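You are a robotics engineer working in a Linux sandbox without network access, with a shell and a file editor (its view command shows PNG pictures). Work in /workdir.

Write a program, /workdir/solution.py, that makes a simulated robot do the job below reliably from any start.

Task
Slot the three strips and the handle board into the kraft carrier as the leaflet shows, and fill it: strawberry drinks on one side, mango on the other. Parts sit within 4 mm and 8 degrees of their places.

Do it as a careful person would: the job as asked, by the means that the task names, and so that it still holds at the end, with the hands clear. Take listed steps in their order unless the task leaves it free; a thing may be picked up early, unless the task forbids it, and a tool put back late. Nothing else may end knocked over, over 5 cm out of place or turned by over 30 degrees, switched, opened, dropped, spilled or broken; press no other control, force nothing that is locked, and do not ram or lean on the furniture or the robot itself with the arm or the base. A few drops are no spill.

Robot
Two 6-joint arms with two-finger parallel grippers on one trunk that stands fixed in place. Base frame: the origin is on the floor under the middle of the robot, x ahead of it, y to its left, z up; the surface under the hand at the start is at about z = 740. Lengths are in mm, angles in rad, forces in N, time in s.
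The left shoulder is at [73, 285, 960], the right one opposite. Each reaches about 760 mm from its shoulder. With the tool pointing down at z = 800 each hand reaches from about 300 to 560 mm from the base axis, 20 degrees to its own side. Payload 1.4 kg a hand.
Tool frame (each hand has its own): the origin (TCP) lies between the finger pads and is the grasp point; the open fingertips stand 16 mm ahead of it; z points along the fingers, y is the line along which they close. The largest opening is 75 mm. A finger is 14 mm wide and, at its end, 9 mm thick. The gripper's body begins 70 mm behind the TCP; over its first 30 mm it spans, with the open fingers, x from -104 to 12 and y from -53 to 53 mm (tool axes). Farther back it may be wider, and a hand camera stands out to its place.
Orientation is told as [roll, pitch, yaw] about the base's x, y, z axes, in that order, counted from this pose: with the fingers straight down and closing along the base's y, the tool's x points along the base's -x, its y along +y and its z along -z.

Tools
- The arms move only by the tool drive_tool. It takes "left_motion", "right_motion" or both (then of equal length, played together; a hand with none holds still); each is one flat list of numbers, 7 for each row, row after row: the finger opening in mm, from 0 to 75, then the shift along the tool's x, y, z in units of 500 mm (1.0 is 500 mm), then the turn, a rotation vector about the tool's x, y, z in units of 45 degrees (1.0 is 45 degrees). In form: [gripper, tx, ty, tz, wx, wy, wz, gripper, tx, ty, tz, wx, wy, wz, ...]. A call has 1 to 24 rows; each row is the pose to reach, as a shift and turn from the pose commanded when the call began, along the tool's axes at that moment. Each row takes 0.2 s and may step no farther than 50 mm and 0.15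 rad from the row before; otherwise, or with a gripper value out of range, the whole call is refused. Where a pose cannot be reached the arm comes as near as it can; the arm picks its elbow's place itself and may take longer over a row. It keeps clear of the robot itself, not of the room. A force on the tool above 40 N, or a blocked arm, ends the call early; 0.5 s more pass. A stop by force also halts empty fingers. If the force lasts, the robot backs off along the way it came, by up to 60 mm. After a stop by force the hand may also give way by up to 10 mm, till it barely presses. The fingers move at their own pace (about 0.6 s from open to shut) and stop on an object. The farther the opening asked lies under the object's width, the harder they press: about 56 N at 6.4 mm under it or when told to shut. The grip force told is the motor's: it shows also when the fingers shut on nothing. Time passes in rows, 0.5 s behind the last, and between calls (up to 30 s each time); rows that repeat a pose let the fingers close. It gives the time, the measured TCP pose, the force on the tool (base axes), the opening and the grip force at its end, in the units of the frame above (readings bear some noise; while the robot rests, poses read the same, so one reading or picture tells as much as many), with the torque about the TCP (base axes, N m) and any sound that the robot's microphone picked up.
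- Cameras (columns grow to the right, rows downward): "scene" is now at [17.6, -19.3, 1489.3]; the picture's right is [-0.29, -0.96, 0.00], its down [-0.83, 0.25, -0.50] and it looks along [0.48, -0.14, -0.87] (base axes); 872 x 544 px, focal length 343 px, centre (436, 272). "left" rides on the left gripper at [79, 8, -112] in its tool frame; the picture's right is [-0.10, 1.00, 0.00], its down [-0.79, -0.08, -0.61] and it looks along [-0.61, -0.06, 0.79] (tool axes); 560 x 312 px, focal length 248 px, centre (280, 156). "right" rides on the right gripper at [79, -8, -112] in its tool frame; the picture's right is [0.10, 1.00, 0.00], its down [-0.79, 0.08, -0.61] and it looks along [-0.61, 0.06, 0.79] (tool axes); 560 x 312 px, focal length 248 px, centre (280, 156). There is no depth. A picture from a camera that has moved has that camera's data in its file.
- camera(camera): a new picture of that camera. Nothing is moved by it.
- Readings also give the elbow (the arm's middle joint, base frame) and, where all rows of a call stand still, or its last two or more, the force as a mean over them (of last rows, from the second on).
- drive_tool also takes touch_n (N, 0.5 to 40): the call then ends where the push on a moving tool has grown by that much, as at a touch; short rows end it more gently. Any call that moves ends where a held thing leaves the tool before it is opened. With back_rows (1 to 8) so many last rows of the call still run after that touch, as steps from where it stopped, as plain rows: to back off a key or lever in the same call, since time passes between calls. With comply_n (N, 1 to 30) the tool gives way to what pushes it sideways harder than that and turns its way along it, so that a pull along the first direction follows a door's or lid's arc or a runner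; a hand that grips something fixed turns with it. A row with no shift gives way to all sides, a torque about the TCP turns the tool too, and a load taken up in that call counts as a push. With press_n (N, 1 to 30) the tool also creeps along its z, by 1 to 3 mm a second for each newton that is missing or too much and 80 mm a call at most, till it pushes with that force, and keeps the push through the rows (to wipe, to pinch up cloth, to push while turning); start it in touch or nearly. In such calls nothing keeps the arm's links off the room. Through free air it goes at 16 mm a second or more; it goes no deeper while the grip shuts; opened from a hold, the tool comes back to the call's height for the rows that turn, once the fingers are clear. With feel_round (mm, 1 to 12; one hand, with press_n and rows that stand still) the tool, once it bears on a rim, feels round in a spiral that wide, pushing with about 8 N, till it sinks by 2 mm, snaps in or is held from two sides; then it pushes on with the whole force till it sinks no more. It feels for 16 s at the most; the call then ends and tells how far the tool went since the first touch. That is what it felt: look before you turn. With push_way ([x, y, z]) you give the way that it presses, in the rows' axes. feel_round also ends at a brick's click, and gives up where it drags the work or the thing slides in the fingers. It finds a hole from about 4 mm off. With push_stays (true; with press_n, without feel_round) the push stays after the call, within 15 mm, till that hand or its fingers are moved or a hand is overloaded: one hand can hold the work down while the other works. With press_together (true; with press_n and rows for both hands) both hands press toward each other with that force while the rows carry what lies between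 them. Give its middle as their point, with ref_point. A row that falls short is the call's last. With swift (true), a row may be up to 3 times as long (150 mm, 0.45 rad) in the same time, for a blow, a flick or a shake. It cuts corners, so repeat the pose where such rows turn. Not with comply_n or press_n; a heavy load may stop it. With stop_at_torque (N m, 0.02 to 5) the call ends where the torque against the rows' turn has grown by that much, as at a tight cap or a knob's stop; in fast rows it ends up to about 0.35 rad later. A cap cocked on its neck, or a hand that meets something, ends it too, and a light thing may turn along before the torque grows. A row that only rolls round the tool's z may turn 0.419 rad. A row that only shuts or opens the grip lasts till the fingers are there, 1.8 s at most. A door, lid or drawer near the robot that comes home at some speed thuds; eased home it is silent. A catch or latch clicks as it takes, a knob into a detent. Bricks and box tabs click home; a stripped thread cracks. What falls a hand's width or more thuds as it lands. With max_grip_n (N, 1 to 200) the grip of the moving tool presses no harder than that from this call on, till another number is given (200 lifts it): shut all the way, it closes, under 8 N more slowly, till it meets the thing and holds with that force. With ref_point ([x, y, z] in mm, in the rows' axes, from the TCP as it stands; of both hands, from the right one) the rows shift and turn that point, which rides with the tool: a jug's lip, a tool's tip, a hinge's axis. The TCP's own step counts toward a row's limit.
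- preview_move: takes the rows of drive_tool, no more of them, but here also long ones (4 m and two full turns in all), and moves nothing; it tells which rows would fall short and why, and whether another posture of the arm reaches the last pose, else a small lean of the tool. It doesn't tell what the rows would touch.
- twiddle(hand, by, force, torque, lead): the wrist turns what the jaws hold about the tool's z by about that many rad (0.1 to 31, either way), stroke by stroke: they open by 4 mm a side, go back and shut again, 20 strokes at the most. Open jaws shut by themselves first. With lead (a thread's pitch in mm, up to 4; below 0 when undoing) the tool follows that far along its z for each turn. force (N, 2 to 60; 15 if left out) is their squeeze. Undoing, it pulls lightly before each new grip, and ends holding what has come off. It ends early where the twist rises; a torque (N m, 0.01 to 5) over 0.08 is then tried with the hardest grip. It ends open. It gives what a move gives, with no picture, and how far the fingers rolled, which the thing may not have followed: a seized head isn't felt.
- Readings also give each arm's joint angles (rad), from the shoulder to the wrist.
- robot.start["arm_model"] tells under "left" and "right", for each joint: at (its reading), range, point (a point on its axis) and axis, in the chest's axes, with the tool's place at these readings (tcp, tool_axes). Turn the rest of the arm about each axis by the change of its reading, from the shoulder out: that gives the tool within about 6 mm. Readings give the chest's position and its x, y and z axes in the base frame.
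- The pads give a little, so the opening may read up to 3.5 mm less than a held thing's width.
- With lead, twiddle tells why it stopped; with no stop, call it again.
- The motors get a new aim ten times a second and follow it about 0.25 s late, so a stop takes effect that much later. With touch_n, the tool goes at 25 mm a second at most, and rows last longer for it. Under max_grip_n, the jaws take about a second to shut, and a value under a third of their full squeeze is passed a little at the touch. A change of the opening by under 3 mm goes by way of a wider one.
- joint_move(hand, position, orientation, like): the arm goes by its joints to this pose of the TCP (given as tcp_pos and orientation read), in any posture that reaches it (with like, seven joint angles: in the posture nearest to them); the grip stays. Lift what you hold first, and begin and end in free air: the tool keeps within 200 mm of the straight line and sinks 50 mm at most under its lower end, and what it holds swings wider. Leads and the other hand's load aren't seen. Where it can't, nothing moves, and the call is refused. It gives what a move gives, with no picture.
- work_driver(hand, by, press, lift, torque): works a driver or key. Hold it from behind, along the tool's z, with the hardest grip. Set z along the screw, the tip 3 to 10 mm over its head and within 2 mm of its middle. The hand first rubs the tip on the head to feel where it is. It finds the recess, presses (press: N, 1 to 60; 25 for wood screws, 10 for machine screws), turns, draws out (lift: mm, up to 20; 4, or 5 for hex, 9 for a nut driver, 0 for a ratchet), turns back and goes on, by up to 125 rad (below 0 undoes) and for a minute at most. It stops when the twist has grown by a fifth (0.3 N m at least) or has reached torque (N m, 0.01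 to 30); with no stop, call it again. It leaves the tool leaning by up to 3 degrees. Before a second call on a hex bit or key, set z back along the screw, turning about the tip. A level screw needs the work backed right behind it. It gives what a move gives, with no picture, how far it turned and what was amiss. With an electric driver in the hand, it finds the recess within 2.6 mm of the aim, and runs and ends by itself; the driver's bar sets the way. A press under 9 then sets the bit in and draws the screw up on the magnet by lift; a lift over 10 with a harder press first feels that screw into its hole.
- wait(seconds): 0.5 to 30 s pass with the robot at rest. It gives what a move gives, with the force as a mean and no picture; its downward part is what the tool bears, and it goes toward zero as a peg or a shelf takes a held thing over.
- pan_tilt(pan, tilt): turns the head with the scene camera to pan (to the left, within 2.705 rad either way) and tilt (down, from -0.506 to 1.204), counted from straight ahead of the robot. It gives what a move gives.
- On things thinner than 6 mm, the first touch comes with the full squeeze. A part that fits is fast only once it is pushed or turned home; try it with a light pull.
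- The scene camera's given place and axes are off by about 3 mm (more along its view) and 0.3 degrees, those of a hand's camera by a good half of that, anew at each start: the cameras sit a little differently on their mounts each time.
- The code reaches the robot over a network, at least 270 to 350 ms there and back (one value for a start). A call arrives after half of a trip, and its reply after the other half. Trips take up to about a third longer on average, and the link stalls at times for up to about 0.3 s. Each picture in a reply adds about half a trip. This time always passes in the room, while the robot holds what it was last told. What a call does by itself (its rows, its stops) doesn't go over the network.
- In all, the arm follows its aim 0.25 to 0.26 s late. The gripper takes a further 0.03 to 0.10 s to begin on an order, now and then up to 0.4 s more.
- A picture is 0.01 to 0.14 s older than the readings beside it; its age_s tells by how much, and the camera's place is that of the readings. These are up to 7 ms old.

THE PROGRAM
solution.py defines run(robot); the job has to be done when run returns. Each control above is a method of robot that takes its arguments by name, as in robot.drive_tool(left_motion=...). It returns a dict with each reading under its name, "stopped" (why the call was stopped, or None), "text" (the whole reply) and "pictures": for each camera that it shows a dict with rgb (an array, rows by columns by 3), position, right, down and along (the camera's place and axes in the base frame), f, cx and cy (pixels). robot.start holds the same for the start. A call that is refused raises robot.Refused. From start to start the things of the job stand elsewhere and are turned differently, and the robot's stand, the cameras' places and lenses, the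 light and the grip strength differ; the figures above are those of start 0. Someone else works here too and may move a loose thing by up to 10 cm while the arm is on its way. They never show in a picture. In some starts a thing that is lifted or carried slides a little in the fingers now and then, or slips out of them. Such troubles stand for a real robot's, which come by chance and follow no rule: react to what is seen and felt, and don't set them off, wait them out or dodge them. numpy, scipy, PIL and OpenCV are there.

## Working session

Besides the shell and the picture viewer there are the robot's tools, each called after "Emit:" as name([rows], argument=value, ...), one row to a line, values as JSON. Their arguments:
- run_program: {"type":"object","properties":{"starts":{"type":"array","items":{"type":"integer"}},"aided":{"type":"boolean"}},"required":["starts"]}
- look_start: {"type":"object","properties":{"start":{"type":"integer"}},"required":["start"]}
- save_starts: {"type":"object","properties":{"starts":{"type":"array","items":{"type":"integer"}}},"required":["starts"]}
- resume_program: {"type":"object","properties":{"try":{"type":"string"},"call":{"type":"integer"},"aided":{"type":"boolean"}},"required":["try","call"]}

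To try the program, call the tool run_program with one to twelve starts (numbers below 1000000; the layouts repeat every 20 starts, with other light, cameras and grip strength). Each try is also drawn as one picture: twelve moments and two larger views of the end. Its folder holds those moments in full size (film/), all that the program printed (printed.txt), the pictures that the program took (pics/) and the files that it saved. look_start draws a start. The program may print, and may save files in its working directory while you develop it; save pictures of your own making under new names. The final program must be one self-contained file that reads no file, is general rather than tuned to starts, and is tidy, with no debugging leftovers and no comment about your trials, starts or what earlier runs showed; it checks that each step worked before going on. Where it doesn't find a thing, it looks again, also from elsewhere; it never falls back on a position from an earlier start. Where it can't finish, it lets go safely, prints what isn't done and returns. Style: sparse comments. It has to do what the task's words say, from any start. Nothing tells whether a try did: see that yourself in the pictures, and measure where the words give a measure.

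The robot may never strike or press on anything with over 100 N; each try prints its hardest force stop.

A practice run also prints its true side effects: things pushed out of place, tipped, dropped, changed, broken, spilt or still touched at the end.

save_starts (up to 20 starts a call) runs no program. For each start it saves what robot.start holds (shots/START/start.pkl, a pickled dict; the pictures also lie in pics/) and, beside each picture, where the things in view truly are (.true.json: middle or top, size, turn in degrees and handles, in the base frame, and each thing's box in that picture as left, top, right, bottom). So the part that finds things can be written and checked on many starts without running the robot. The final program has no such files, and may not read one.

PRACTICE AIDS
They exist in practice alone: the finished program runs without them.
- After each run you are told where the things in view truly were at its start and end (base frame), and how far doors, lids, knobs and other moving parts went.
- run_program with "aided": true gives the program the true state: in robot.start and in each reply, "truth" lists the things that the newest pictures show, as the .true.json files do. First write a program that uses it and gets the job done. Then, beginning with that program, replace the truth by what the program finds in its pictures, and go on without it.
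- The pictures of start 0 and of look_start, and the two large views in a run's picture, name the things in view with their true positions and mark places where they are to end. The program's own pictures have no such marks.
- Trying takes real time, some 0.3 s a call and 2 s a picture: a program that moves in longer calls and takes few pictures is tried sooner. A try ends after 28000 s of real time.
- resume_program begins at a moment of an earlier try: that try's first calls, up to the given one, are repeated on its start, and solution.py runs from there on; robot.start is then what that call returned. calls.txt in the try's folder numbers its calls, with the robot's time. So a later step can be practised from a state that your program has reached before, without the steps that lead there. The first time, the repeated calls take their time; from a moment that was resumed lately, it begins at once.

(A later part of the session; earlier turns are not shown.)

```bash
cd /workdir && ls && wc -l src/*.py dev/*.py && cat mk.sh && cat src/head.py src/geom.py src/chain.py
```

```text
__pycache__
dev
mk.sh
old
pics
runs
shots
solution.py
src
start0
tmp
   154 src/arm.py
    56 src/chain.py
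   132 src/find.py
    55 src/geom.py
    24 src/head.py
   451 src/job.py
   169 src/shapes.py
   240 src/table.py
   237 src/vis.py
    84 src/world.py
    16 dev/a2.py
    55 dev/arm0.py
    40 dev/b1.py
     5 dev/b2.py
    39 dev/b3.py
    11 dev/b4.py
    75 dev/base.py
    37 dev/c1.py
    11 dev/ck.py
    28 dev/e1.py
    21 dev/e2.py
    25 dev/e3.py
    70 dev/e4.py
    10 dev/e5.py
     8 dev/e6.py
    14 dev/e7.py
    21 dev/e8.py
    19 dev/e9.py
    10 dev/f1.py
    22 dev/f2.py
    42 dev/f3.py
    93 dev/harness.py
    15 dev/ins.py
     6 dev/j1.py
    40 dev/kin.py
     4 dev/load.py
    12 dev/mont.py
     5 dev/ov.py
     6 dev/ov2.py
    26 dev/p1.py
    18 dev/p2.py
    22 dev/plot.py
     8 dev/r1.py
     7 dev/s1.py
    16 dev/s2.py
    12 dev/s3.py
    32 dev/t1.py
    17 dev/t2.py
    10 dev/t3.py
    17 dev/t4.py
    38 dev/tools.py
     9 dev/tr.py
    29 dev/view.py
  2623 total
#!/bin/bash
cd /workdir; cat src/{head,geom,chain,vis,shapes,world,arm,find,table,job}.py "$@" > solution.py; python -m py_compile solution.py
"""Builds the drinks carrier (three strips, the handle board) and fills it with strawberry and mango drinks.

Things are found by fitting their edges to the pictures. A Kalman filter ties these fits to the arms' joint
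readings, so that every part can be lined up by eye before it is lowered. Lengths are in mm, angles in rad.
"""
import heapq

import cv2
import numpy as np
from scipy.optimize import linear_sum_assignment
from scipy.spatial.transform import Rotation

TABLE = 740.0
CARD, FLOOR, RIM = 2.5, 4.0, 50.0
SLOTS_X = (-43.0, 0.0, 43.0)
CELLS_X, CELLS_Y = (-65.2, -21.5, 21.5, 65.2), 22.0
FLAVOURS = ('strawberry', 'mango')
STATES = 160
DOWN = np.diag([-1.0, 1.0, -1.0])
X, Y, Z = np.eye(3)


class Trouble(Exception):
    pass


def turn(v):
    return Rotation.from_rotvec(np.asarray(v, float)).as_matrix()


def turn_vector(R):
    return Rotation.from_matrix(R).as_rotvec()


def pose(p=(0, 0, 0), R=np.eye(3)):
    T = np.eye(4)
    T[:3, :3], T[:3, 3] = R, p
    return T


def inverse(T):
    return pose(-T[:3, :3].T @ T[:3, 3], T[:3, :3].T)


def apply(T, P):
    return np.asarray(P, float) @ T[:3, :3].T + T[:3, 3]


def flat(x, y, yaw, z=TABLE):
    return pose((x, y, z), turn(Z * yaw))


def step(d):
    return pose(d[:3], turn(d[3:]))


def unstep(T):
    return np.r_[T[:3, 3], turn_vector(T[:3, :3])]


def yaw_of(T):
    return float(np.arctan2(T[1, 0], T[0, 0]))


def wrap(a, period=2 * np.pi):
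    return (a + period / 2) % period - period / 2


def unit(v):
    return v / np.maximum(np.linalg.norm(v, axis=-1, keepdims=True), 1e-9)


def raised(T, height):
    return pose(Z * height) @ T


def hand_pose(p, yaw, tilt=0.0, roll=0.0):
    """Fingers down and closing across the heading yaw; tilt points them forward along it."""
    return pose(p, Rotation.from_euler('ZYX', [yaw, -tilt, roll]).as_matrix() @ DOWN)


class Chain:
    """Kinematics of one arm, for many postures at once."""

    def __init__(self, start, hand):
        model = start['arm_model'][hand]
        self.used = [i for i, a in enumerate(model['axis']) if np.linalg.norm(a) > .5]
        chest = pose(start['chest position'], Rotation.from_matrix(np.transpose(start['chest axes'])).as_matrix())
        self.at = np.array(model['at'])[self.used]
        self.low, self.high = np.array(model['range'])[self.used].T
        self.points = apply(chest, np.array(model['point'])[self.used])
        self.axes = unit(np.array(model['axis'])[self.used]) @ chest[:3, :3].T
        self.tool = chest @ pose(model['tcp'], Rotation.from_matrix(np.transpose(model['tool_axes'])).as_matrix())

    def frames(self, q):
        """Tool poses, and a point on and the direction of each joint's axis."""
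        q = np.atleast_2d(q)
        T, points, axes = np.tile(np.eye(4), (len(q), 1, 1)), [], []
        for p, a, angle in zip(self.points, self.axes, (q - self.at).T):
            points.append(T[:, :3, :3] @ p + T[:, :3, 3])
            axes.append(T[:, :3, :3] @ a)
            K = np.cross(np.eye(3), a)
            S = np.tile(np.eye(4), (len(q), 1, 1))
            S[:, :3, :3] += np.sin(angle)[:, None, None] * K + (1 - np.cos(angle))[:, None, None] * (K @ K)
            S[:, :3, 3] = p - S[:, :3, :3] @ p
            T = T @ S
        return T @ self.tool, np.stack(points, 1), np.stack(axes, 1)

    def forward(self, q):
        return self.frames(q)[0][0]

    def solve(self, goals, seed=None, offset=0.0):
        """Joint angles for the poses, and how far inside the joints' ranges each lies (below 0: out of reach)."""
        goals = np.reshape(goals, (-1, 4, 4))
        if seed is None:
            q = np.tile([0, .6, 1.3, 1.0, np.pi / 2, 0], (len(goals), 1))
            way = goals[:, :3, 3] - 170 * goals[:, :3, 2] - 44 * goals[:, :3, 0] - self.points[0]
            bearing = np.arctan2(way[:, 1], way[:, 0])
            q[:, 0] = bearing * self.axes[0, 2]
            q[:, 5] = wrap(np.arctan2(-goals[:, 0, 1], goals[:, 1, 1]) - bearing) * -self.axes[0, 2]
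        else:
            q = np.array(np.broadcast_to(seed, (len(goals), 6)))
        for _ in range(30):
            T, points, axes = self.frames(q)
            miss = np.c_[goals[:, :3, 3] - T[:, :3, 3],
                         200 * turn_vector(goals[:, :3, :3] @ T[:, :3, :3].transpose(0, 2, 1))]
            if np.abs(miss).max() < .01:
                break
            Jt = np.concatenate([np.cross(axes, T[:, None, :3, 3] - points), 200 * axes], 2)
            d = np.linalg.solve(Jt @ Jt.transpose(0, 2, 1) + 30 * np.eye(6), Jt @ miss[..., None])[..., 0]
            q = np.clip(q + d / np.maximum(1, np.abs(d).max(1, keepdims=True) / .4), self.low - .1, self.high + .1)
            q[:, 2] = np.maximum(q[:, 2], .32)
        read = q - offset
        room = np.minimum(np.minimum(read - self.low, self.high - read).min(1), (read[:, 2] - .4) / 2)
        return q, np.where(np.abs(miss).max(1) < .3, room, -1)
```

```bash
cd /workdir && cat src/vis.py src/shapes.py src/world.py
```

```text
class Prism:
    """Outlines in the frame's xy plane, drawn out from z0 to z1."""

    def __init__(self, loops, z0, z1, frame=np.eye(4)):
        self.loops = [np.array(l, float) for l in loops]
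        self.a = np.vstack(self.loops)
        self.b = np.vstack([np.roll(l, -1, 0) for l in self.loops])
        self.z0, self.z1, self.frame = z0, z1, frame

    def edges(self, levels=None, uprights=True):
        lift = lambda P, z: np.c_[P, np.full(len(P), z)]
        E = [np.stack([lift(self.a, z), lift(self.b, z)], 1) for z in levels or (self.z0, self.z1)]
        if uprights:
            E.append(np.stack([lift(self.a, self.z0), lift(self.a, self.z1)], 1))
        return apply(self.frame, np.vstack(E))

    def hides(self, eye, P):
        back = inverse(self.frame)
        P, eye = apply(back, P), apply(back, eye)
        d = eye - P
        d[np.abs(d[:, 2]) < 1e-6, 2] = 1e-6
        t = np.sort(np.c_[self.z0 + .02 - P[:, 2], self.z1 - .02 - P[:, 2]] / d[:, 2:], 1)
        t0, t1 = np.maximum(t[:, 0], .4 / np.linalg.norm(d, axis=1)), np.minimum(t[:, 1], 1)
        out = np.zeros(len(P), bool)
        k = np.flatnonzero(t1 > t0)
        s, u = P[k, :2] + d[k, :2] * t0[k, None], d[k, :2] * (t1 - t0)[k, None]
        e = self.b - self.a
        w = self.a[None] - s[:, None]
        den = u[:, None, 0] * e[:, 1] - u[:, None, 1] * e[:, 0]
        den[np.abs(den) < 1e-12] = 1e-12
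        along = (w[..., 0] * e[:, 1] - w[..., 1] * e[:, 0]) / den
        across = (w[..., 0] * u[:, None, 1] - w[..., 1] * u[:, None, 0]) / den
        cut = (across >= 0) & (across < 1) & (along > 0)
        out[k] = (cut & (along < 1)).any(1) | (cut.sum(1) % 2 == 1)
        return out


def rectangle(w, d, x=0.0, y=0.0):
    return [(x - w / 2, y - d / 2), (x + w / 2, y - d / 2), (x + w / 2, y + d / 2), (x - w / 2, y + d / 2)]


def pieces(edges, counts):
    """Cuts each edge into about so many pieces; gives their middles and (shortened) half spans."""
    n = np.rint(counts).astype(int)
    which = np.repeat(np.arange(len(edges)), n)
    k = np.arange(len(which)) - np.repeat(np.cumsum(n) - n, n)
    span = (edges[which, 1] - edges[which, 0]) / n[which, None]
    return edges[which, 0] + span * (k[:, None] + .5), span * .4


def hidden(eye, P, bodies):
    """Which of the points one of the bodies, each a shape and its pose, hides from the eye."""
    out = np.zeros(len(P), bool)
    for shape, T in bodies:
        back = inverse(T)
        e, Q = apply(back, eye), apply(back, P)
        near = ~out & (np.linalg.norm(np.cross(unit(Q - e), shape.middle - e), axis=1) < shape.radius)
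        if near.any():
            out[near] = shape.hides(e, Q[near])
    return out


def camera_pose(pic):
    R = np.array([pic['right'], pic['down'], pic['along']], float).T
    return pose(pic['position'], Rotation.from_matrix(R).as_matrix())


class View:
    """A picture, its camera's pose T, and the mask of the pixels that the robot itself doesn't cover."""

    def __init__(self, pic, camera=None):
        self.camera, self.T, self.slopes = camera, camera.T if camera else camera_pose(pic), None
        self.f, self.c = pic['f'], np.array([pic['cx'], pic['cy']]) - .5
        self.rgb = np.ascontiguousarray(pic['rgb'][..., :3])
        self.tone = np.sqrt(self.rgb.astype(np.float32) + 8) * 22
        self.size = np.array(self.rgb.shape[1::-1])
        self.free = np.ones(self.rgb.shape[:2], np.uint8)

    def pixels(self, P):
        C = apply(inverse(self.T), P)
        return C[..., :2] / np.maximum(C[..., 2:], 1.0) * self.f + self.c

    def rays(self, U):
        U = np.atleast_2d(U)
        return unit(np.c_[(U - self.c) / self.f, np.ones(len(U))] @ self.T[:3, :3].T)

    def on_level(self, U, z):
        d = self.rays(U)
        return self.T[:3, 3] + d * ((z - self.T[2, 3]) / np.minimum(d[:, 2], -1e-3))[:, None]

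    def sample(self, image, U):
        flat_ = U.reshape(-1, U.shape[-2], 2).astype(np.float32)
        out = cv2.remap(image, flat_[..., 0], flat_[..., 1], cv2.INTER_LINEAR, borderMode=cv2.BORDER_REPLICATE)
        return out.reshape(U.shape[:-1] + image.shape[2:])

    def open_at(self, U):
        inside = ((U > 2) & (U < self.size - 3)).all(-1)
        I = np.clip(np.rint(U), 0, self.size - 1).astype(int)
        return inside & (self.free[I[..., 1], I[..., 0]] > 0)

    def cover(self, hulls=(), balls=(), rim=2):
        covered, back = np.zeros_like(self.free), inverse(self.T)
        for hull in hulls:
            if apply(back, hull)[:, 2].min() > 15:
                cv2.fillConvexPoly(covered, cv2.convexHull(np.rint(self.pixels(hull)).astype(np.int32)), 1)
        for ball in balls:
            depth = apply(back, ball[:3])[2]
            if depth > ball[3] + 15:
                cv2.circle(covered, tuple(int(u) for u in self.pixels(ball[:3])), int(ball[3] * self.f / depth), 1, -1)
        self.free &= 1 - cv2.dilate(covered, np.ones((2 * rim + 1,) * 2))

    def marks(self, shape, T, others=(), piece=7.0):
        """Short visible pieces of the shape's edges: middles and half spans in the shape's frame."""
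        E = shape.edges(apply(inverse(T), self.T[:3, 3]))
        depth = apply(inverse(self.T) @ T, E)[..., 2]
        size = np.linalg.norm(np.diff(self.pixels(apply(T, E)), axis=1)[:, 0], axis=1)
        keep = (depth.min(1) > 5) & (size > 1.5)
        mid, half = pieces(E[keep], np.clip(size[keep] / piece, 1, 60))
        P = apply(T, np.vstack([mid - half, mid + half]))
        ok = self.open_at(self.pixels(P))
        ok[ok] = ~hidden(self.T[:3, 3], P[ok], [(shape, T), *others])
        ok = ok.reshape(2, -1).all(0)
        return mid[ok], half[ok]

    def normals(self, T, mid, half):
        U = self.pixels(apply(T, mid))
        t = self.pixels(apply(T, mid + half)) - U
        return U, t, unit(t[:, ::-1] * [-1, 1])

    def edge_profiles(self, U, t, n, reach):
        """Edge strength across each mark, in half pixels from -reach to reach."""
        s = np.arange(-2 * reach - 1, 2 * reach + 2) / 2
        grid = U[:, None, None] + np.linspace(-1, 1, 5)[:, None, None] * t[:, None, None] + s[:, None] * n[:, None, None]
        colour = self.sample(self.tone, grid).mean(1)
        colour = cv2.GaussianBlur(colour, (5, 1), .9)
        g = colour[:, 2:] - colour[:, :-2]
        grey = g.mean(-1, keepdims=True)
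        strength = np.sqrt(grey[..., 0] ** 2 + 1.5 * ((g - grey) ** 2).sum(-1))
        return strength * self.open_at(grid[:, 2, 1:-1])

    def jacobian(self, T, mid, n):
        M = inverse(self.T) @ T
        C = apply(M, mid)
        g = np.c_[n, -(n * C[:, :2]).sum(1) / C[:, 2]] * (self.f / C[:, 2:]) @ M[:3, :3]
        return np.c_[g, np.cross(mid, g)]

    def slope_maps(self):
        if self.slopes is None:
            soft = cv2.GaussianBlur(self.tone, (0, 0), .7)
            gx, gy = (cv2.Sobel(soft, cv2.CV_32F, a, 1 - a) / 8 for a in (1, 0))
            maps = []
            for a in np.arange(12) * np.pi / 12:
                on = np.linalg.norm(gx * np.cos(a) + gy * np.sin(a), axis=2)
                off = np.linalg.norm(gy * np.cos(a) - gx * np.sin(a), axis=2)
                g = np.maximum(on - 1.5 * off, 0).astype(np.float32)
                g = cv2.dilate(g / (g + 12), np.ones((2, 2)))
                maps.append(cv2.GaussianBlur(g - cv2.blur(g, (15, 15)), (0, 0), 1.0))
            self.slopes = np.array(maps)
        return self.slopes


def peaks(strength, reach, keep=6):
    a, b, c = strength[:, :-2], strength[:, 1:-1], strength[:, 2:]
    height = np.where((b > a) & (b >= c) & (a > 0) & (c > 0), b, 0)
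    where = (np.arange(1, strength.shape[1] - 1) + .5 * (a - c) / np.minimum(a - 2 * b + c, -1e-6)) / 2 - reach
    best = np.argsort(-height, 1)[:, :keep]
    height = np.take_along_axis(height, best, 1)
    return np.where(height > 0, np.take_along_axis(where, best, 1), 1e3), height ** 2 / (height ** 2 + 36)


class Fit:
    """A fitted pose; share is the part of its count edge marks that met an edge, info and pull feed the filter."""

    def __init__(self, T, score=-1e3, share=0.0, count=0, info=None, pull=None):
        self.T, self.score, self.share, self.count, self.info, self.pull = T, score, share, count, info, pull
        self.rough = False


def refine(view, shape, T, prior, root, others=(), reaches=(5, 3, 2)):
    """Fits the pose T to the picture's edges; root's columns are the one-sigma steps from prior."""
    weight = np.linalg.pinv(root)
    for reach in reaches:
        mid, half = view.marks(shape, T, others)
        if len(mid) < 4:
            return Fit(T)
        U, t, n = view.normals(T, mid, half)
        S, W = peaks(view.edge_profiles(U, t, n, reach), reach, min(6, 2 * reach))
        J, away = view.jacobian(T, mid, n), unstep(inverse(prior) @ T)
        A, x0, x = J @ root, weight @ away, np.zeros(root.shape[1])
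        for sigma in np.geomspace(reach * .4, .5, 8):
            r = S - (A @ x)[:, None]
            like = W * np.exp(-.5 * (r / sigma) ** 2)
            like /= like.sum(1, keepdims=True) + .15
            sure, k = like.sum(1), .4 / sigma ** 2
            x += np.linalg.solve(k * A.T @ (A * sure[:, None]) + np.eye(len(x)), k * A.T @ (like * r).sum(1) - x0 - x)
        T = T @ step(root @ x)
    hit = (W * np.exp(-.5 * ((S - (A @ x)[:, None]) / .6) ** 2)).max(1)
    info = k * J.T @ (J * sure[:, None])
    return Fit(T, hit.sum() - .3 * len(hit) - .5 * ((x0 + x) ** 2).sum(), hit.mean(), len(hit),
               info, k * J.T @ (like * S).sum(1) + info @ away)


def search(view, shape, T, root, others=(), tries=6):
    """Like refine, but tries poses all over the range that root allows wherever that is wider than a few pixels."""
    mid, half = view.marks(shape, T, others)
    if len(mid) < 6:
        return Fit(T)
    some = np.linspace(0, len(mid) - 1, min(len(mid), 220)).astype(int)
    U, _, n = view.normals(T, mid[some], half[some])
    A = np.stack([view.jacobian(T, mid[some], np.tile(e, (len(U), 1))) for e in np.eye(2)], 1) @ root
    _, sizes, axes = np.linalg.svd((A * n[..., None]).sum(1) / np.sqrt(len(U)), full_matrices=False)
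    if sizes[0] < 1.3:
        return refine(view, shape, T, T, root, others)
    pitch = 1.4
    while np.prod(2 * np.floor(3.3 * sizes / pitch) + 1) > 1.2e5:
        pitch *= 1.1
    x = np.stack(np.meshgrid(*(np.arange(-k, k + 1) * pitch / max(size, 1e-6) for size, k in
                               zip(sizes, np.floor(3.3 * sizes / pitch)))), -1).reshape(-1, 6)
    x = x[(x ** 2).sum(1) < 14]
    maps = view.slope_maps() * view.free
    maps[:, [0, -1]] = maps[:, :, [0, -1]] = 0
    kind = np.rint(np.arctan2(n[:, 1], n[:, 0]) / np.pi * 12).astype(int) % 12
    scores, shifts = -.0015 * (x ** 2).sum(1), (x @ axes).astype(np.float32)
    for k, u, a in zip(kind, U.astype(np.float32) + .5, A.astype(np.float32)):
        column, row = (np.clip(shifts @ a[i] + u[i], 0, view.size[i] - 1).astype(np.int32) for i in (0, 1))
        scores += maps[k][row, column] / len(U)
    fits = [refine(view, shape, T, T, root, others)]
    for _ in range(tries):
        i = scores.argmax()
        if scores[i] > -1:
            fits.append(refine(view, shape, T @ step(root @ shifts[i]), T, root, others))
        scores[np.linalg.norm((x - x[i]) * sizes, axis=1) < max(3.5, 1.5 * pitch)] = -1
    best = max(fits, key=lambda fit: fit.score)
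    best.rough = True
    return best


def slab(a, b, c, at=(0, 0, 0), rounded=0.0):
    """A collision box with full sizes a, b, c, standing on the point at; its upright edges may be rounded."""
    return np.r_[at[0], at[1], at[2] + c / 2, a / 2 - rounded, b / 2 - rounded, c / 2, rounded]


def gap(shape, T, P):
    """Distances of points from the slabs of a shape at T."""
    d = np.abs(apply(inverse(T), P)[:, None] - shape.slabs[:, :3]) - shape.slabs[:, 3:6]
    sideways = np.linalg.norm(np.maximum(d[..., :2], 0), axis=-1) - shape.slabs[:, 6]
    return np.hypot(np.maximum(sideways, 0), np.maximum(d[..., 2], 0)).min(1)


def beads(line, spacing, radius=0.0):
    line, out = np.array(line, float), []
    for a, b in zip(line, line[1:]):
        out.append(np.linspace(a, b, int(np.linalg.norm(b - a) / spacing) + 1, endpoint=False))
    out = np.vstack(out + [line[-1]])
    return np.c_[out, np.full(len(out), radius)]


class Shape:
    """Solids that hide, edges to be seen, slabs to keep clear of and balls that stand for it when it is carried."""

    def __init__(self, solids, edges, slabs=(), balls=None):
        self.solids, self.lines, self.slabs, self.balls = solids, np.vstack(edges), np.array(slabs), balls
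        corners = self.lines.reshape(-1, 3)
        self.middle = (corners.min(0) + corners.max(0)) / 2
        self.radius = np.linalg.norm(corners - self.middle, axis=1).max() + 1
        if len(slabs):
            reach = self.slabs[:, 3:6] + self.slabs[:, 6:] * (1, 1, 0)
            low, high = (self.slabs[:, :3] - reach).min(0), (self.slabs[:, :3] + reach).max(0)
            self.box = (low + high) / 2, (high - low) / 2

    def edges(self, eye):
        return self.lines

    def hides(self, eye, P):
        return np.any([np.zeros(len(P), bool)] + [s.hides(eye, P) for s in self.solids], 0)


class Bottle(Shape):
    profile = np.array([(0, 17.2), (1.5, 18.5), (4, 19.1), (58, 19.2), (62, 18.6), (66, 17), (70, 14.6), (74, 11.5),
                        (79.3, 11.5), (79.4, 12.4), (84, 12.4)])

    def __init__(self):
        rings = [self.ring(z) for z in (19.6, 55.6, 79.4, 84)]
        self.skin = np.vstack([self.ring(z, 32) for z in self.profile[:8, 0]])
        super().__init__([], [np.stack([r, np.roll(r, 1, 0)], 1) for r in rings],
                         [slab(38, 38, 65, rounded=19), slab(32, 32, 72, rounded=16), slab(25, 25, 84, rounded=12.5)],
                         beads([(0, 0, 15), (0, 0, 65)], 12, 21))
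        self.middle, self.radius = Z * 42, 47

    def ring(self, z, n=16):
        a = np.arange(n) * 2 * np.pi / n
        r = np.interp(z, *self.profile.T) * (1 + 3.3 / n ** 2)
        return np.c_[r * np.cos(a), r * np.sin(a), np.full(n, z)]

    def edges(self, eye):
        ahead = unit(self.middle - eye)
        side = unit(np.cross(ahead, (.1, .2, 1)))
        d = self.skin - eye
        shadow = 1e3 * np.c_[d @ side, d @ np.cross(ahead, side)] / np.maximum(d @ ahead, 1)[:, None]
        rim = self.skin[cv2.convexHull(shadow.astype(np.float32), returnPoints=False)[:, 0]]
        rim = np.stack([rim, np.roll(rim, 1, 0)], 1)
        return np.vstack([self.lines, rim[rim[..., 2].max(1) < self.profile[7, 0]]])

    def hides(self, eye, P):
        d = unit(eye - P)
        nearest = ((self.middle - P) * d).sum(1, keepdims=True)
        t = np.maximum(nearest + np.linspace(-46, 46, 40), 1)
        Q = P[:, None] + t[..., None] * d[:, None]
        return (np.hypot(Q[..., 0], Q[..., 1]) < np.interp(Q[..., 2], *self.profile.T, 0, 0) - .5).any(1)


class Group(Shape):
    def __init__(self, parts):
        super().__init__([], [apply(T, shape.lines) for shape, T in parts], parts[0][0].slabs)
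        self.parts = parts

    def edges(self, eye):
        return np.vstack([apply(T, shape.edges(apply(inverse(T), eye))) for shape, T in self.parts])

    def hides(self, eye, P):
        return hidden(eye, P, self.parts)


def card(half_outline, slabs, holes=()):
    """A piece of card that stands on its lower edge, its length along x."""
    outline = half_outline + [(-x, z) for x, z in half_outline[::-1]]
    solid = Prism([outline, *holes], -CARD / 2, CARD / 2, pose(R=turn(X * np.pi / 2)))
    return Shape([solid], [solid.edges()], slabs, beads([(x, 0, z) for x, z in outline + outline[:1]], 10, 2))


def carrier_shape():
    outer, inner = rectangle(178, 91), rectangle(172.2, 85.3)
    walls = Prism([outer, inner], 0, RIM)
    ribs = Prism([rectangle(3, 5.5, x + a, y) for x in SLOTS_X for a in (-3.25, 3.25) for y in (-40.25, 40.25)], FLOOR, 44)
    edges = [walls.edges([RIM], False), Prism([outer], 0, RIM).edges([0]), Prism([inner], FLOOR, RIM).edges([FLOOR])]
    return Shape([walls, ribs], edges, [slab(178, 91, RIM)])


def block_shape(a, b, c):
    solid = Prism([rectangle(a, b)], 0, c)
    return Shape([solid], [solid.edges()], [slab(a, b, c)])


def leaflet_shape():
    solid = Prism([rectangle(420, 305, 0, 152.5)], -1, 0, pose(R=turn(X * np.pi / 3)))
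    steps = [slab(420, 200 - .56 * z, 15, (0, 100 + .28 * z, z)) for z in range(0, 270, 15)]
    return Shape([solid], [solid.edges([0], False)], steps + [slab(1500, 40, 500, (0, 225, 0))])


def slot(x, depth):
    return [(x - 4.7, 0), (x - 1.65, 4), (x - 1.65, depth), (x + 1.65, depth), (x + 1.65, 4), (x + 4.7, 0)]


CARRIER, RACK, STAND, LEAFLET = carrier_shape(), block_shape(104, 121, 16), block_shape(187, 33, 17), leaflet_shape()
BOTTLE = Bottle()
STRIP = card([(40.7, 0), (42.2, 2), (42.2, 54), (4.7, 54), (1.65, 50), (1.65, 23)], [slab(84, CARD, 54)])
HOLE = [(24.7 + 10 * np.cos(a), 84 + 10 * np.sin(a)) for a in np.linspace(-np.pi / 2, np.pi / 2, 5)]
BOARD = card(slot(0, 24)[3:] + slot(43, 24) + [(83.5, 0), (85, 2), (85, 54), (60, 54), (48, 108)],
             [slab(170, CARD, 54), slab(120, CARD, 72), slab(112, CARD, 90), slab(104, CARD, 108)],
             [HOLE + [(-x, z) for x, z in HOLE[::-1]]])
RACKED = [pose((0, y, FLOOR)) for y in (-45, 0, 45)]

# A finger in the tool frame, y counted outward from its pad: what its camera sees of it, and its sections along z.
FINGER_BACK = np.array([(7.2, 1.7, 14.3), (7.17, 4.69, -1.79), (7.43, 6.64, -13.93), (7.8, 9.87, -22.79),
                        (7.8, 13.66, -31.8), (7.91, 20.72, -48.95)])
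FINGER_PAD = np.array([(7.2, 1.7, 14.3), (5.32, 0, 14.69), (-4.65, -.13, 14.34), (-17.36, -.36, -1.69),
                       (-28.84, .4, -14.86), (-42.29, 1.32, -29.87)])
FINGER_CUTS = np.array([[(x, y, z) for x in (near, far) for y in (inner, outer)] for z, near, far, inner, outer in
                        [(15, 6, -5, 0, 2), (-1, 7, -22, 0, 4.7), (-14, 7.5, -35, 0, 6.7), (-29, 8, -50, 1, 13),
                         (-44, 8, -91, 2, 19), (-62, 8, -91, 3, 23)]], float)
WRIST = np.array([(-44, 0, -125, 42), (25, 0, -115, 25), (55, 0, -125, 25), (91, 0, -128, 36)])


def both_fingers(points, width):
    points = points + Y * width / 2
    return np.concatenate([points, points * (1, -1, 1)])


def finger_shape(width):
    return Shape([], [both_fingers(np.stack([line[:-1], line[1:]], 1), width) for line in (FINGER_BACK, FINGER_PAD)])


def hand_hulls(width):
    fingers = both_fingers(np.concatenate([FINGER_CUTS[:-1], FINGER_CUTS[1:]], 1), width)
    return [*fingers, np.array([(x, y, z) for x in (-104, 12) for y in (-57, 57) for z in (-65, -100)], float)]


def hand_balls(width):
    finger = np.vstack([beads(FINGER_CUTS[:, k], 7)[:, :3] for k in range(4)])
    fingers = both_fingers(finger, width)
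    body = [(x, y, -82, 20) for x in np.linspace(-88, -4, 4) for y in np.linspace(-40, 40, 4)]
    return np.vstack([np.c_[fingers, np.zeros(len(fingers))], body, WRIST])


def hand_bulk(width):
    body = [(x, y, -78, 36) for x in (-76, -16) for y in (-30, 30)]
    fingers = both_fingers(np.array([(-5, 2, 0), (-18, 8, -32), (-50, 8, -45)]), width)
    return np.vstack([body, np.c_[fingers, [16, 25, 25] * 2], WRIST])


def carried(T, balls):
    """The balls as each of the poses T carries them."""
    P = balls[:, :3] @ T[:, :3, :3].transpose(0, 2, 1) + T[:, None, :3, 3]
    return np.dstack([P, np.broadcast_to(balls[:, 3], P.shape[:2])])


class Belief:
    """A Kalman filter over everything that is uncertain: joints, camera mounts and the poses of things."""

    def __init__(self):
        self.x, self.P, self.bodies = np.zeros(STATES), np.zeros((STATES, STATES)), []
        self.used = 0

    def reserve(self, sigma):
        block = np.arange(self.used, self.used + len(sigma))
        self.used += len(sigma)
        self.P[block, block] = np.square(sigma)
        return block

    def learn(self, J, info, pull, floor=0.0):
        """Takes in a measurement of J @ error, given in information form."""
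        S = J @ self.P @ J.T + floor
        K = self.P @ J.T @ np.linalg.inv(np.eye(len(J)) + info @ S)
        self.x += K @ pull
        self.P -= K @ info @ J @ self.P
        self.P = (self.P + self.P.T) / 2
        for body in self.bodies:
            body.local = body.local @ step(self.x[body.block])
            self.x[body.block] = 0


def sigmas(x, y, z, roll, pitch, yaw):
    """Millimetres and degrees as one vector of mm and rad."""
    return np.r_[x, y, z, np.radians([roll, pitch, yaw])]


def carry(T):
    """Maps a small step of a frame to the step of a frame that rides on it at T."""
    A, Rt = np.zeros((6, 6)), T[:3, :3].T
    A[:3, :3] = A[3:, 3:] = Rt
    A[:3, 3:] = Rt @ np.cross(T[:3, 3], np.eye(3))
    return A


def spread_of(*sizes, about=np.eye(4)):
    """The covariance of a pose that is unsure by so many mm and degrees along and round the axes of about."""
    A = carry(inverse(about)) * sigmas(*sizes)
    return A @ A.T


class Body:
    """An uncertain pose, on its own or riding on a parent (a hand or another body)."""

    def __init__(self, belief, shape=None):
        self.belief, self.shape, self.block = belief, shape, belief.reserve(np.zeros(6))
        self.parent, self.local, self.known = None, np.eye(4), False
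        belief.bodies.append(self)

    @property
    def T(self):
        return self.parent.T @ self.local if self.parent else self.local

    def jacobian(self):
        J = carry(self.local) @ self.parent.jacobian() if self.parent else np.zeros((6, STATES))
        J[:, self.block] += np.eye(6)
        return J

    def against(self, other):
        return self.jacobian() - carry(inverse(other.T) @ self.T) @ other.jacobian()

    def put(self, T, spread, parent=None):
        self.parent, self.local, self.known = parent, T, True
        self.belief.P[self.block] = self.belief.P[:, self.block] = 0
        self.loosen(spread)

    def loosen(self, spread):
        self.belief.P[np.ix_(self.block, self.block)] += spread

    def hand_to(self, parent):
        F = np.eye(STATES)
        F[self.block] = self.against(parent) if parent else self.jacobian()
        self.parent, self.local = parent, inverse(parent.T) @ self.T if parent else self.T
        self.belief.P = F @ self.belief.P @ F.T

    def tie(self, other, T, sigma):
        """Learns that this body is at T on the other one."""
        info = np.diag(1 / np.square(sigma))
        self.belief.learn(self.against(other), info, info @ unstep(inverse(self.T) @ other.T @ T))
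```

```bash
cd /workdir && cat src/arm.py src/find.py
```

```text
class Arm:
    """One arm: where its hand truly is, and moves that make up for the friction in its joints."""
    OFFSET, PLAY = np.array([22, 18, 18, 32, 30, 50]) * 1e-3, np.array([2, 3, 3, 3, 3, 4]) * 1e-3

    def __init__(self, robot, belief, hand):
        self.robot, self.belief, self.hand = robot, belief, hand
        self.side = 1 if hand == 'left' else -1
        self.chain, self.load, self.grip, self.ahead = Chain(robot.start, hand), None, 75.0, []
        self.rest = hand_pose((235, 410 * self.side, 985), .4 * self.side, .1)
        self.offset = belief.reserve(self.OFFSET)
        self.play, self.lash = belief.reserve(self.PLAY), belief.reserve([.003])[0]
        self.friction = np.ones(6)
        self.read, self.flank, self.cached = np.array(robot.start[hand + '_joint angles'])[self.chain.used], 0.0, None
        self.note(robot.start)
        self.aim = self.read.copy()
        self.mount = inverse(self.chain.forward(self.read)) @ camera_pose(robot.start['pictures'][hand])
        self.camera, self.fingers = Body(belief), Body(belief)
        self.fingers.put(np.eye(4), 0, self)
        self.camera.put(self.mount, spread_of(1.5, 1.5, 1.8, .17, .17, .17), self)

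    @property
    def q(self):
        x = self.belief.x
        return self.read + x[self.offset] + x[self.play] - np.eye(6)[0] * x[self.lash] * self.flank

    def frames(self):
        q = self.q
        if self.cached is None or (self.cached[0] != q).any():
            self.cached = q, [part[0] for part in self.chain.frames(q)]
        return self.cached[1]

    @property
    def T(self):
        return self.frames()[0]

    def jacobian(self):
        T, points, axes = self.frames()
        joints = np.vstack([(np.cross(axes, T[:3, 3] - points) @ T[:3, :3]).T, (axes @ T[:3, :3]).T])
        J = np.zeros((6, STATES))
        J[:, self.offset] = J[:, self.play] = joints
        J[:, self.lash] = -joints[:, 0] * self.flank
        return J

    def bulk(self, q):
        """Balls (x, y, z, radius) round the links and the hand, for each posture."""
        T, points, _ = self.chain.frames(q)
        links = [points[:, i] + (points[:, i + 1] - points[:, i]) * t
                 for i, n in enumerate((1, 4, 4, 1, 1)) for t in np.arange(n) / n]
        hand = carried(T, hand_bulk(self.width))
        return np.concatenate([np.dstack([np.stack(links, 1), np.full((len(T), len(links)), 48)]), hand], 1)

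    def unsettle(self, amount):
        """Forgets part of what is known of the joints' play."""
        keep, belief = np.exp(-.5 * amount ** 2), self.belief
        belief.x[self.play] *= keep
        belief.P[self.play] *= keep
        belief.P[:, self.play] *= keep
        belief.P[self.play, self.play] += (1 - keep ** 2) * self.PLAY ** 2

    def doubt(self, share):
        self.belief.P[self.offset, self.offset] += (share * self.OFFSET) ** 2

    def note_pose(self, T):
        read = self.chain.solve(T, self.read)[0][0]
        moved, self.read = read - self.read, read
        self.flank = np.clip(self.flank + moved[0] / .0035, -1, 1)
        self.unsettle(np.linalg.norm(moved) / .5 + min(.2, 40 * np.abs(moved).max()))

    def note(self, reply):
        R = Rotation.from_euler('xyz', reply[self.hand + '_orientation']).as_matrix()
        self.note_pose(pose(reply[self.hand + '_tcp_pos'], R @ DOWN))
        self.width = reply[self.hand + '_gripper_width']

    def solve(self, goals):
        """True joint angles for the poses, and the room that is left to the joints' limits."""
        return self.chain.solve(goals, offset=self.belief.x[self.offset])

    def send(self, aims, **options):
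        """Commands rows of joint angles; returns whether they ran through."""
        for first in range(0, len(aims), 24):
            part, back = aims[first:first + 24], inverse(self.chain.forward(self.aim))
            rows = [[self.grip, *unstep(back @ T) / np.repeat([500, np.pi / 4], 3)] for T in self.chain.frames(part)[0]]
            reply = self.robot.drive_tool(**{self.hand + '_motion': np.ravel(rows).tolist()}, **options)
            self.note(reply)
            self.aim = part[-1].copy()
            if reply['stopped'] or 'out of reach' in reply['text']:
                self.aim = self.read.copy()
                return False
        return True

    def paced(self, aims):
        """The same rows, with more put in wherever a step is too long for one row."""
        aims = np.vstack([self.aim, aims])
        T, out = self.chain.frames(aims)[0], []
        for a, b, A, B in zip(aims, aims[1:], T, T[1:]):
            d = unstep(inverse(A) @ B)
            n = int(max(np.linalg.norm(d[:3]) / 45, np.linalg.norm(d[3:]) / .14)) + 1
            out.append(np.linspace(a, b, n + 1)[1:])
        return np.vstack(out)

    def band(self, q):
        """How far each joint stays behind its aim; the shoulder's friction grows with the arm's reach."""
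        T, points, _ = self.chain.frames(q)
        reach = np.linalg.norm((T[0, :3, 3] - 130 * T[0, :3, 2] - points[0, 1])[:2])
        return self.friction * np.array([4, .039 * max(reach, 170), 7.3, 5, 7.5, 7.5]) * 1e-3

    def follow(self, path, free=True, **options):
        """Runs along true joint angles; each joint's aim leads it by its dead band."""
        start, lash, x = self.read, abs(self.belief.x[self.lash]), self.belief.x
        last, way, aims, band = self.q, np.zeros(6), [], self.band(path[-1])
        rest = start + np.clip(self.aim - start, -band, band)
        for q in path:
            moving = np.abs(q - last) > .0009
            last, way = np.where(moving, q, last), np.where(moving, np.sign(q - last), way)
            aim = last - x[self.offset] - x[self.play] + way * (band + np.eye(6)[0] * lash)
            aims.append(np.where(way == 0, rest, aim))
        if not self.send(self.paced(aims), **options):
            return False
        if free:
            lead = self.aim - self.read
            ran = (np.abs(self.read - start) > .003) & (way != 0)
            miss = np.where(ran, lead - way * band, lead - np.clip(lead, -1.3 * band, 1.3 * band))
            small = np.clip(miss, -.005, .005)
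            self.aim -= miss - .7 * small
            self.friction = np.clip(self.friction + .06 * way * small * ran / band, .7, 1.5)
        return True

    def slide(self, goal, pace=25.0, **options):
        """Moves the hand along a straight line, pace mm to the row."""
        T = self.T
        d = unstep(inverse(T) @ goal)
        rows = int(max(np.linalg.norm(d[:3]) / pace, np.linalg.norm(d[3:]) / .08)) + 1
        t = np.linspace(0, 1, rows + 1 + (rows > 1))[1:]
        poses = np.array([T @ step(d * s) for s in .5 * t + .25 * (1 - np.cos(np.pi * t))])
        return self.follow(self.chain.solve(poses, self.q)[0], **options)

    def miss(self, goal, point=(0, 0, 0), rise=1.0):
        """How far the point of the hand, and things 40 mm round it, are from the goal; height counts rise times."""
        shift = (apply(goal, point) - apply(self.T, point)) * (1, 1, rise)
        return np.hypot(np.linalg.norm(shift), 40 * np.linalg.norm(turn_vector(goal[:3, :3].T @ self.T[:3, :3])))

    def settle(self, goal, within, point=(0, 0, 0), rise=1.0):
        for _ in range(4):
            if self.miss(goal, point, rise) < within or not self.slide(goal):
                break

    def jaws(self, opening, **options):
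        self.grip = float(opening)
        self.send(self.aim[None], **options)

    def holding(self, shape):
        return 17 < self.width < 40 if shape is BOTTLE else .45 < self.width < 5


def tints(view):
    """Maps of how much each pixel looks like a strawberry's pink, a mango's orange, brown card or wood, the table."""
    r, g, b = np.moveaxis(np.log(cv2.GaussianBlur(view.rgb, (0, 0), .6).astype(np.float32) + 12), 2, 0)
    over = lambda v, low, high: np.clip((v - low) / (high - low), 0, 1)
    return {'strawberry': over(r - g, .4, .65) * over(b - g, -.02, .1),
            'mango': over(r - b, .85, 1.15) * over(g - b, .45, .65),
            'brown': over(r - g, 0, .08) * over(g - b, 0, .1),
            'table': over(g - r, .03, .12)}


def grid(low, high, spacing):
    return np.stack(np.meshgrid(*(np.arange(a, b + 1, spacing) for a, b in zip(low, high))), -1).reshape(-1, 2)


def lookup(view, image, P):
    """The image's values where the points show, zero where the robot or the picture's border hides them."""
    U = view.pixels(P)
    I = np.clip(np.rint(U), 0, view.size - 1).astype(int)
    return image[I[..., 1], I[..., 0]] * view.open_at(U)


def on_table(spots, height=0.0):
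    return np.c_[spots, np.full(len(spots), TABLE + height)]


def loose_root(shift=4.0, angle=3.0):
    return np.diag(sigmas(shift, shift, 2, .4, .4, angle))


def sweep(view, shape, spots, yaws, others=(), tries=6):
    """Tries a shape standing at every spot and heading; returns the best fits, the best first."""
    if not len(spots):
        return []
    maps, back, scores = view.slope_maps() * view.free, inverse(view.T), []
    for yaw in yaws:
        T = flat(*spots.mean(0), yaw)
        eye = apply(inverse(T), view.T[:3, 3])
        edges = shape.edges(eye)
        mid, half = pieces(edges, np.linalg.norm(edges[:, 1] - edges[:, 0], axis=1) / shape.radius * 5)
        seen = ~shape.hides(eye, mid)
        mid, half = mid[seen] @ T[:3, :3].T @ back[:3, :3].T, half[seen] @ T[:3, :3].T @ back[:3, :3].T
        C = (apply(back, on_table(spots))[:, None] + mid).astype(np.float32)
        U = C[..., :2] / np.maximum(C[..., 2:], 1)
        t = half[:, :2] - U * half[:, 2:]
        kind = np.rint(np.arctan2(t[..., 0], -t[..., 1]) / np.pi * 12).astype(int) % 12
        I = np.clip(np.rint(U * view.f + view.c), 0, view.size - 1).astype(int)
        inside = ((I > 0) & (I < view.size - 1)).all(-1)
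        scores.append((maps[kind, I[..., 1], I[..., 0]] * inside).mean(1))
    scores, fits = np.array(scores), []
    for _ in range(tries):
        k, i = np.unravel_index(scores.argmax(), scores.shape)
        scores[np.ix_(np.abs(wrap(yaws - yaws[k], np.pi)) < .15, np.linalg.norm(spots - spots[i], axis=1) < shape.radius / 8)] = -1
        T = flat(*spots[i], yaws[k])
        fits.append(refine(view, shape, T, T, loose_root(), others, (4, 3, 2)))
    return sorted(fits, key=lambda fit: -fit.score)


def open_spots(view, low, high, spacing, others):
    """Spots on the table top that no leaflet hides and no other thing stands on."""
    spots = grid(low, high, spacing)
    green = cv2.morphologyEx((tints(view)['table'] > .5).astype(np.uint8), cv2.MORPH_OPEN, np.ones((5, 5)))
    if not green.any():
        return spots[:0]
    top = cv2.fillConvexPoly(np.zeros_like(green), cv2.convexHull(cv2.findNonZero(green)), 1)
    spots = spots[lookup(view, top, on_table(spots)) > 0]
    spots = spots[~hidden(view.T[:3, 3], on_table(spots, 30), [other for other in others if other[0] is LEAFLET])]
    for shape, T in others:
        if len(shape.slabs):
            spots = spots[gap(shape, T, on_table(spots, 10)) > 10]
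    return spots


def find_brown(view, shape, low, high, yaw, others=()):
    """The carrier, the rack or the stand, with what stands in it; yaw is a guess, good to a quarter turn."""
    spots, brown = open_spots(view, low, high, 4.0, others), tints(view)['brown']
    width = np.abs(shape.lines[..., :2]).max((0, 1)).min() * .6
    around = np.c_[grid((-width, -width), (width, width), width), np.full(9, 18)]
    spots = spots[lookup(view, brown, on_table(spots)[:, None] + around).mean(1) > .7]
    fits = sweep(view, shape, spots, yaw + np.radians(np.arange(-90, 90, 3.0)), others)
    return fits[0] if fits else Fit(np.eye(4))


def find_leaflets(view):
    """The job's leaflet, and the next one to its right."""
    yaws, found = np.radians(np.arange(-96, -83, 1.0)), []
    spots = grid((400, -300), (720, 300), 4.0)
    green, along = tints(view)['table'], np.linspace(-200, 200, 15)[:, None] * Y
    for _ in range(2):
        foot = on_table(spots)[:, None] + along
        fits = sweep(view, LEAFLET, spots[lookup(view, green, foot + (22, 0, 25)).mean(1) < .05], yaws, tries=6)
        if not fits or fits[0].share < .4:
            break
        found.append(fits[0])
        spots = fits[0].T[:2, 3] + grid((-40, -620), (40, -470), 4.0)
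    return found


CAP_TOP = np.array([(0, 0, 84), (7, 0, 84), (-7, 0, 84), (0, 7, 84), (0, -7, 84)], float)


def capped(view, colour, T):
    return lookup(view, colour, apply(T, CAP_TOP)).mean() > .6


def find_bottles(view, low, high, others=()):
    """Standing bottles, as (flavour, fit), the surest first."""
    spots, colours, found = open_spots(view, low, high, 2.5, others), tints(view), []
    if not len(spots):
        return []
    base = on_table(spots)
    toward = unit((view.T[:3, 3] - base) * (1, 1, 0))
    for flavour in FLAVOURS:
        cap = lookup(view, colours[flavour], base[:, None] + CAP_TOP).mean(1)
        shoulder = lookup(view, colours[flavour], base + 17.5 * toward + Z * 63)
        label = lookup(view, cv2.blur(colours[flavour], (3, 3)), base + 19 * toward + Z * 46)
        score = cap - .3 * shoulder + .2 * label - (cap < .6)
        for _ in range(24):
            i = score.argmax()
            if score[i] < .5:
                break
            score[np.linalg.norm(spots - spots[i], axis=1) < 12] = -1
            T = flat(*spots[i], 0)
            fit = refine(view, BOTTLE, T, T, loose_root(3, .01), others, (3, 2))
            if capped(view, colours[flavour], fit.T):
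                found.append((flavour, fit))
    apart = []
    for flavour, fit in sorted(found, key=lambda f: -f[1].score):
        if all(np.linalg.norm(fit.T[:2, 3] - other.T[:2, 3]) > 33 for _, other in apart):
            apart.append((flavour, fit))
    return apart
```

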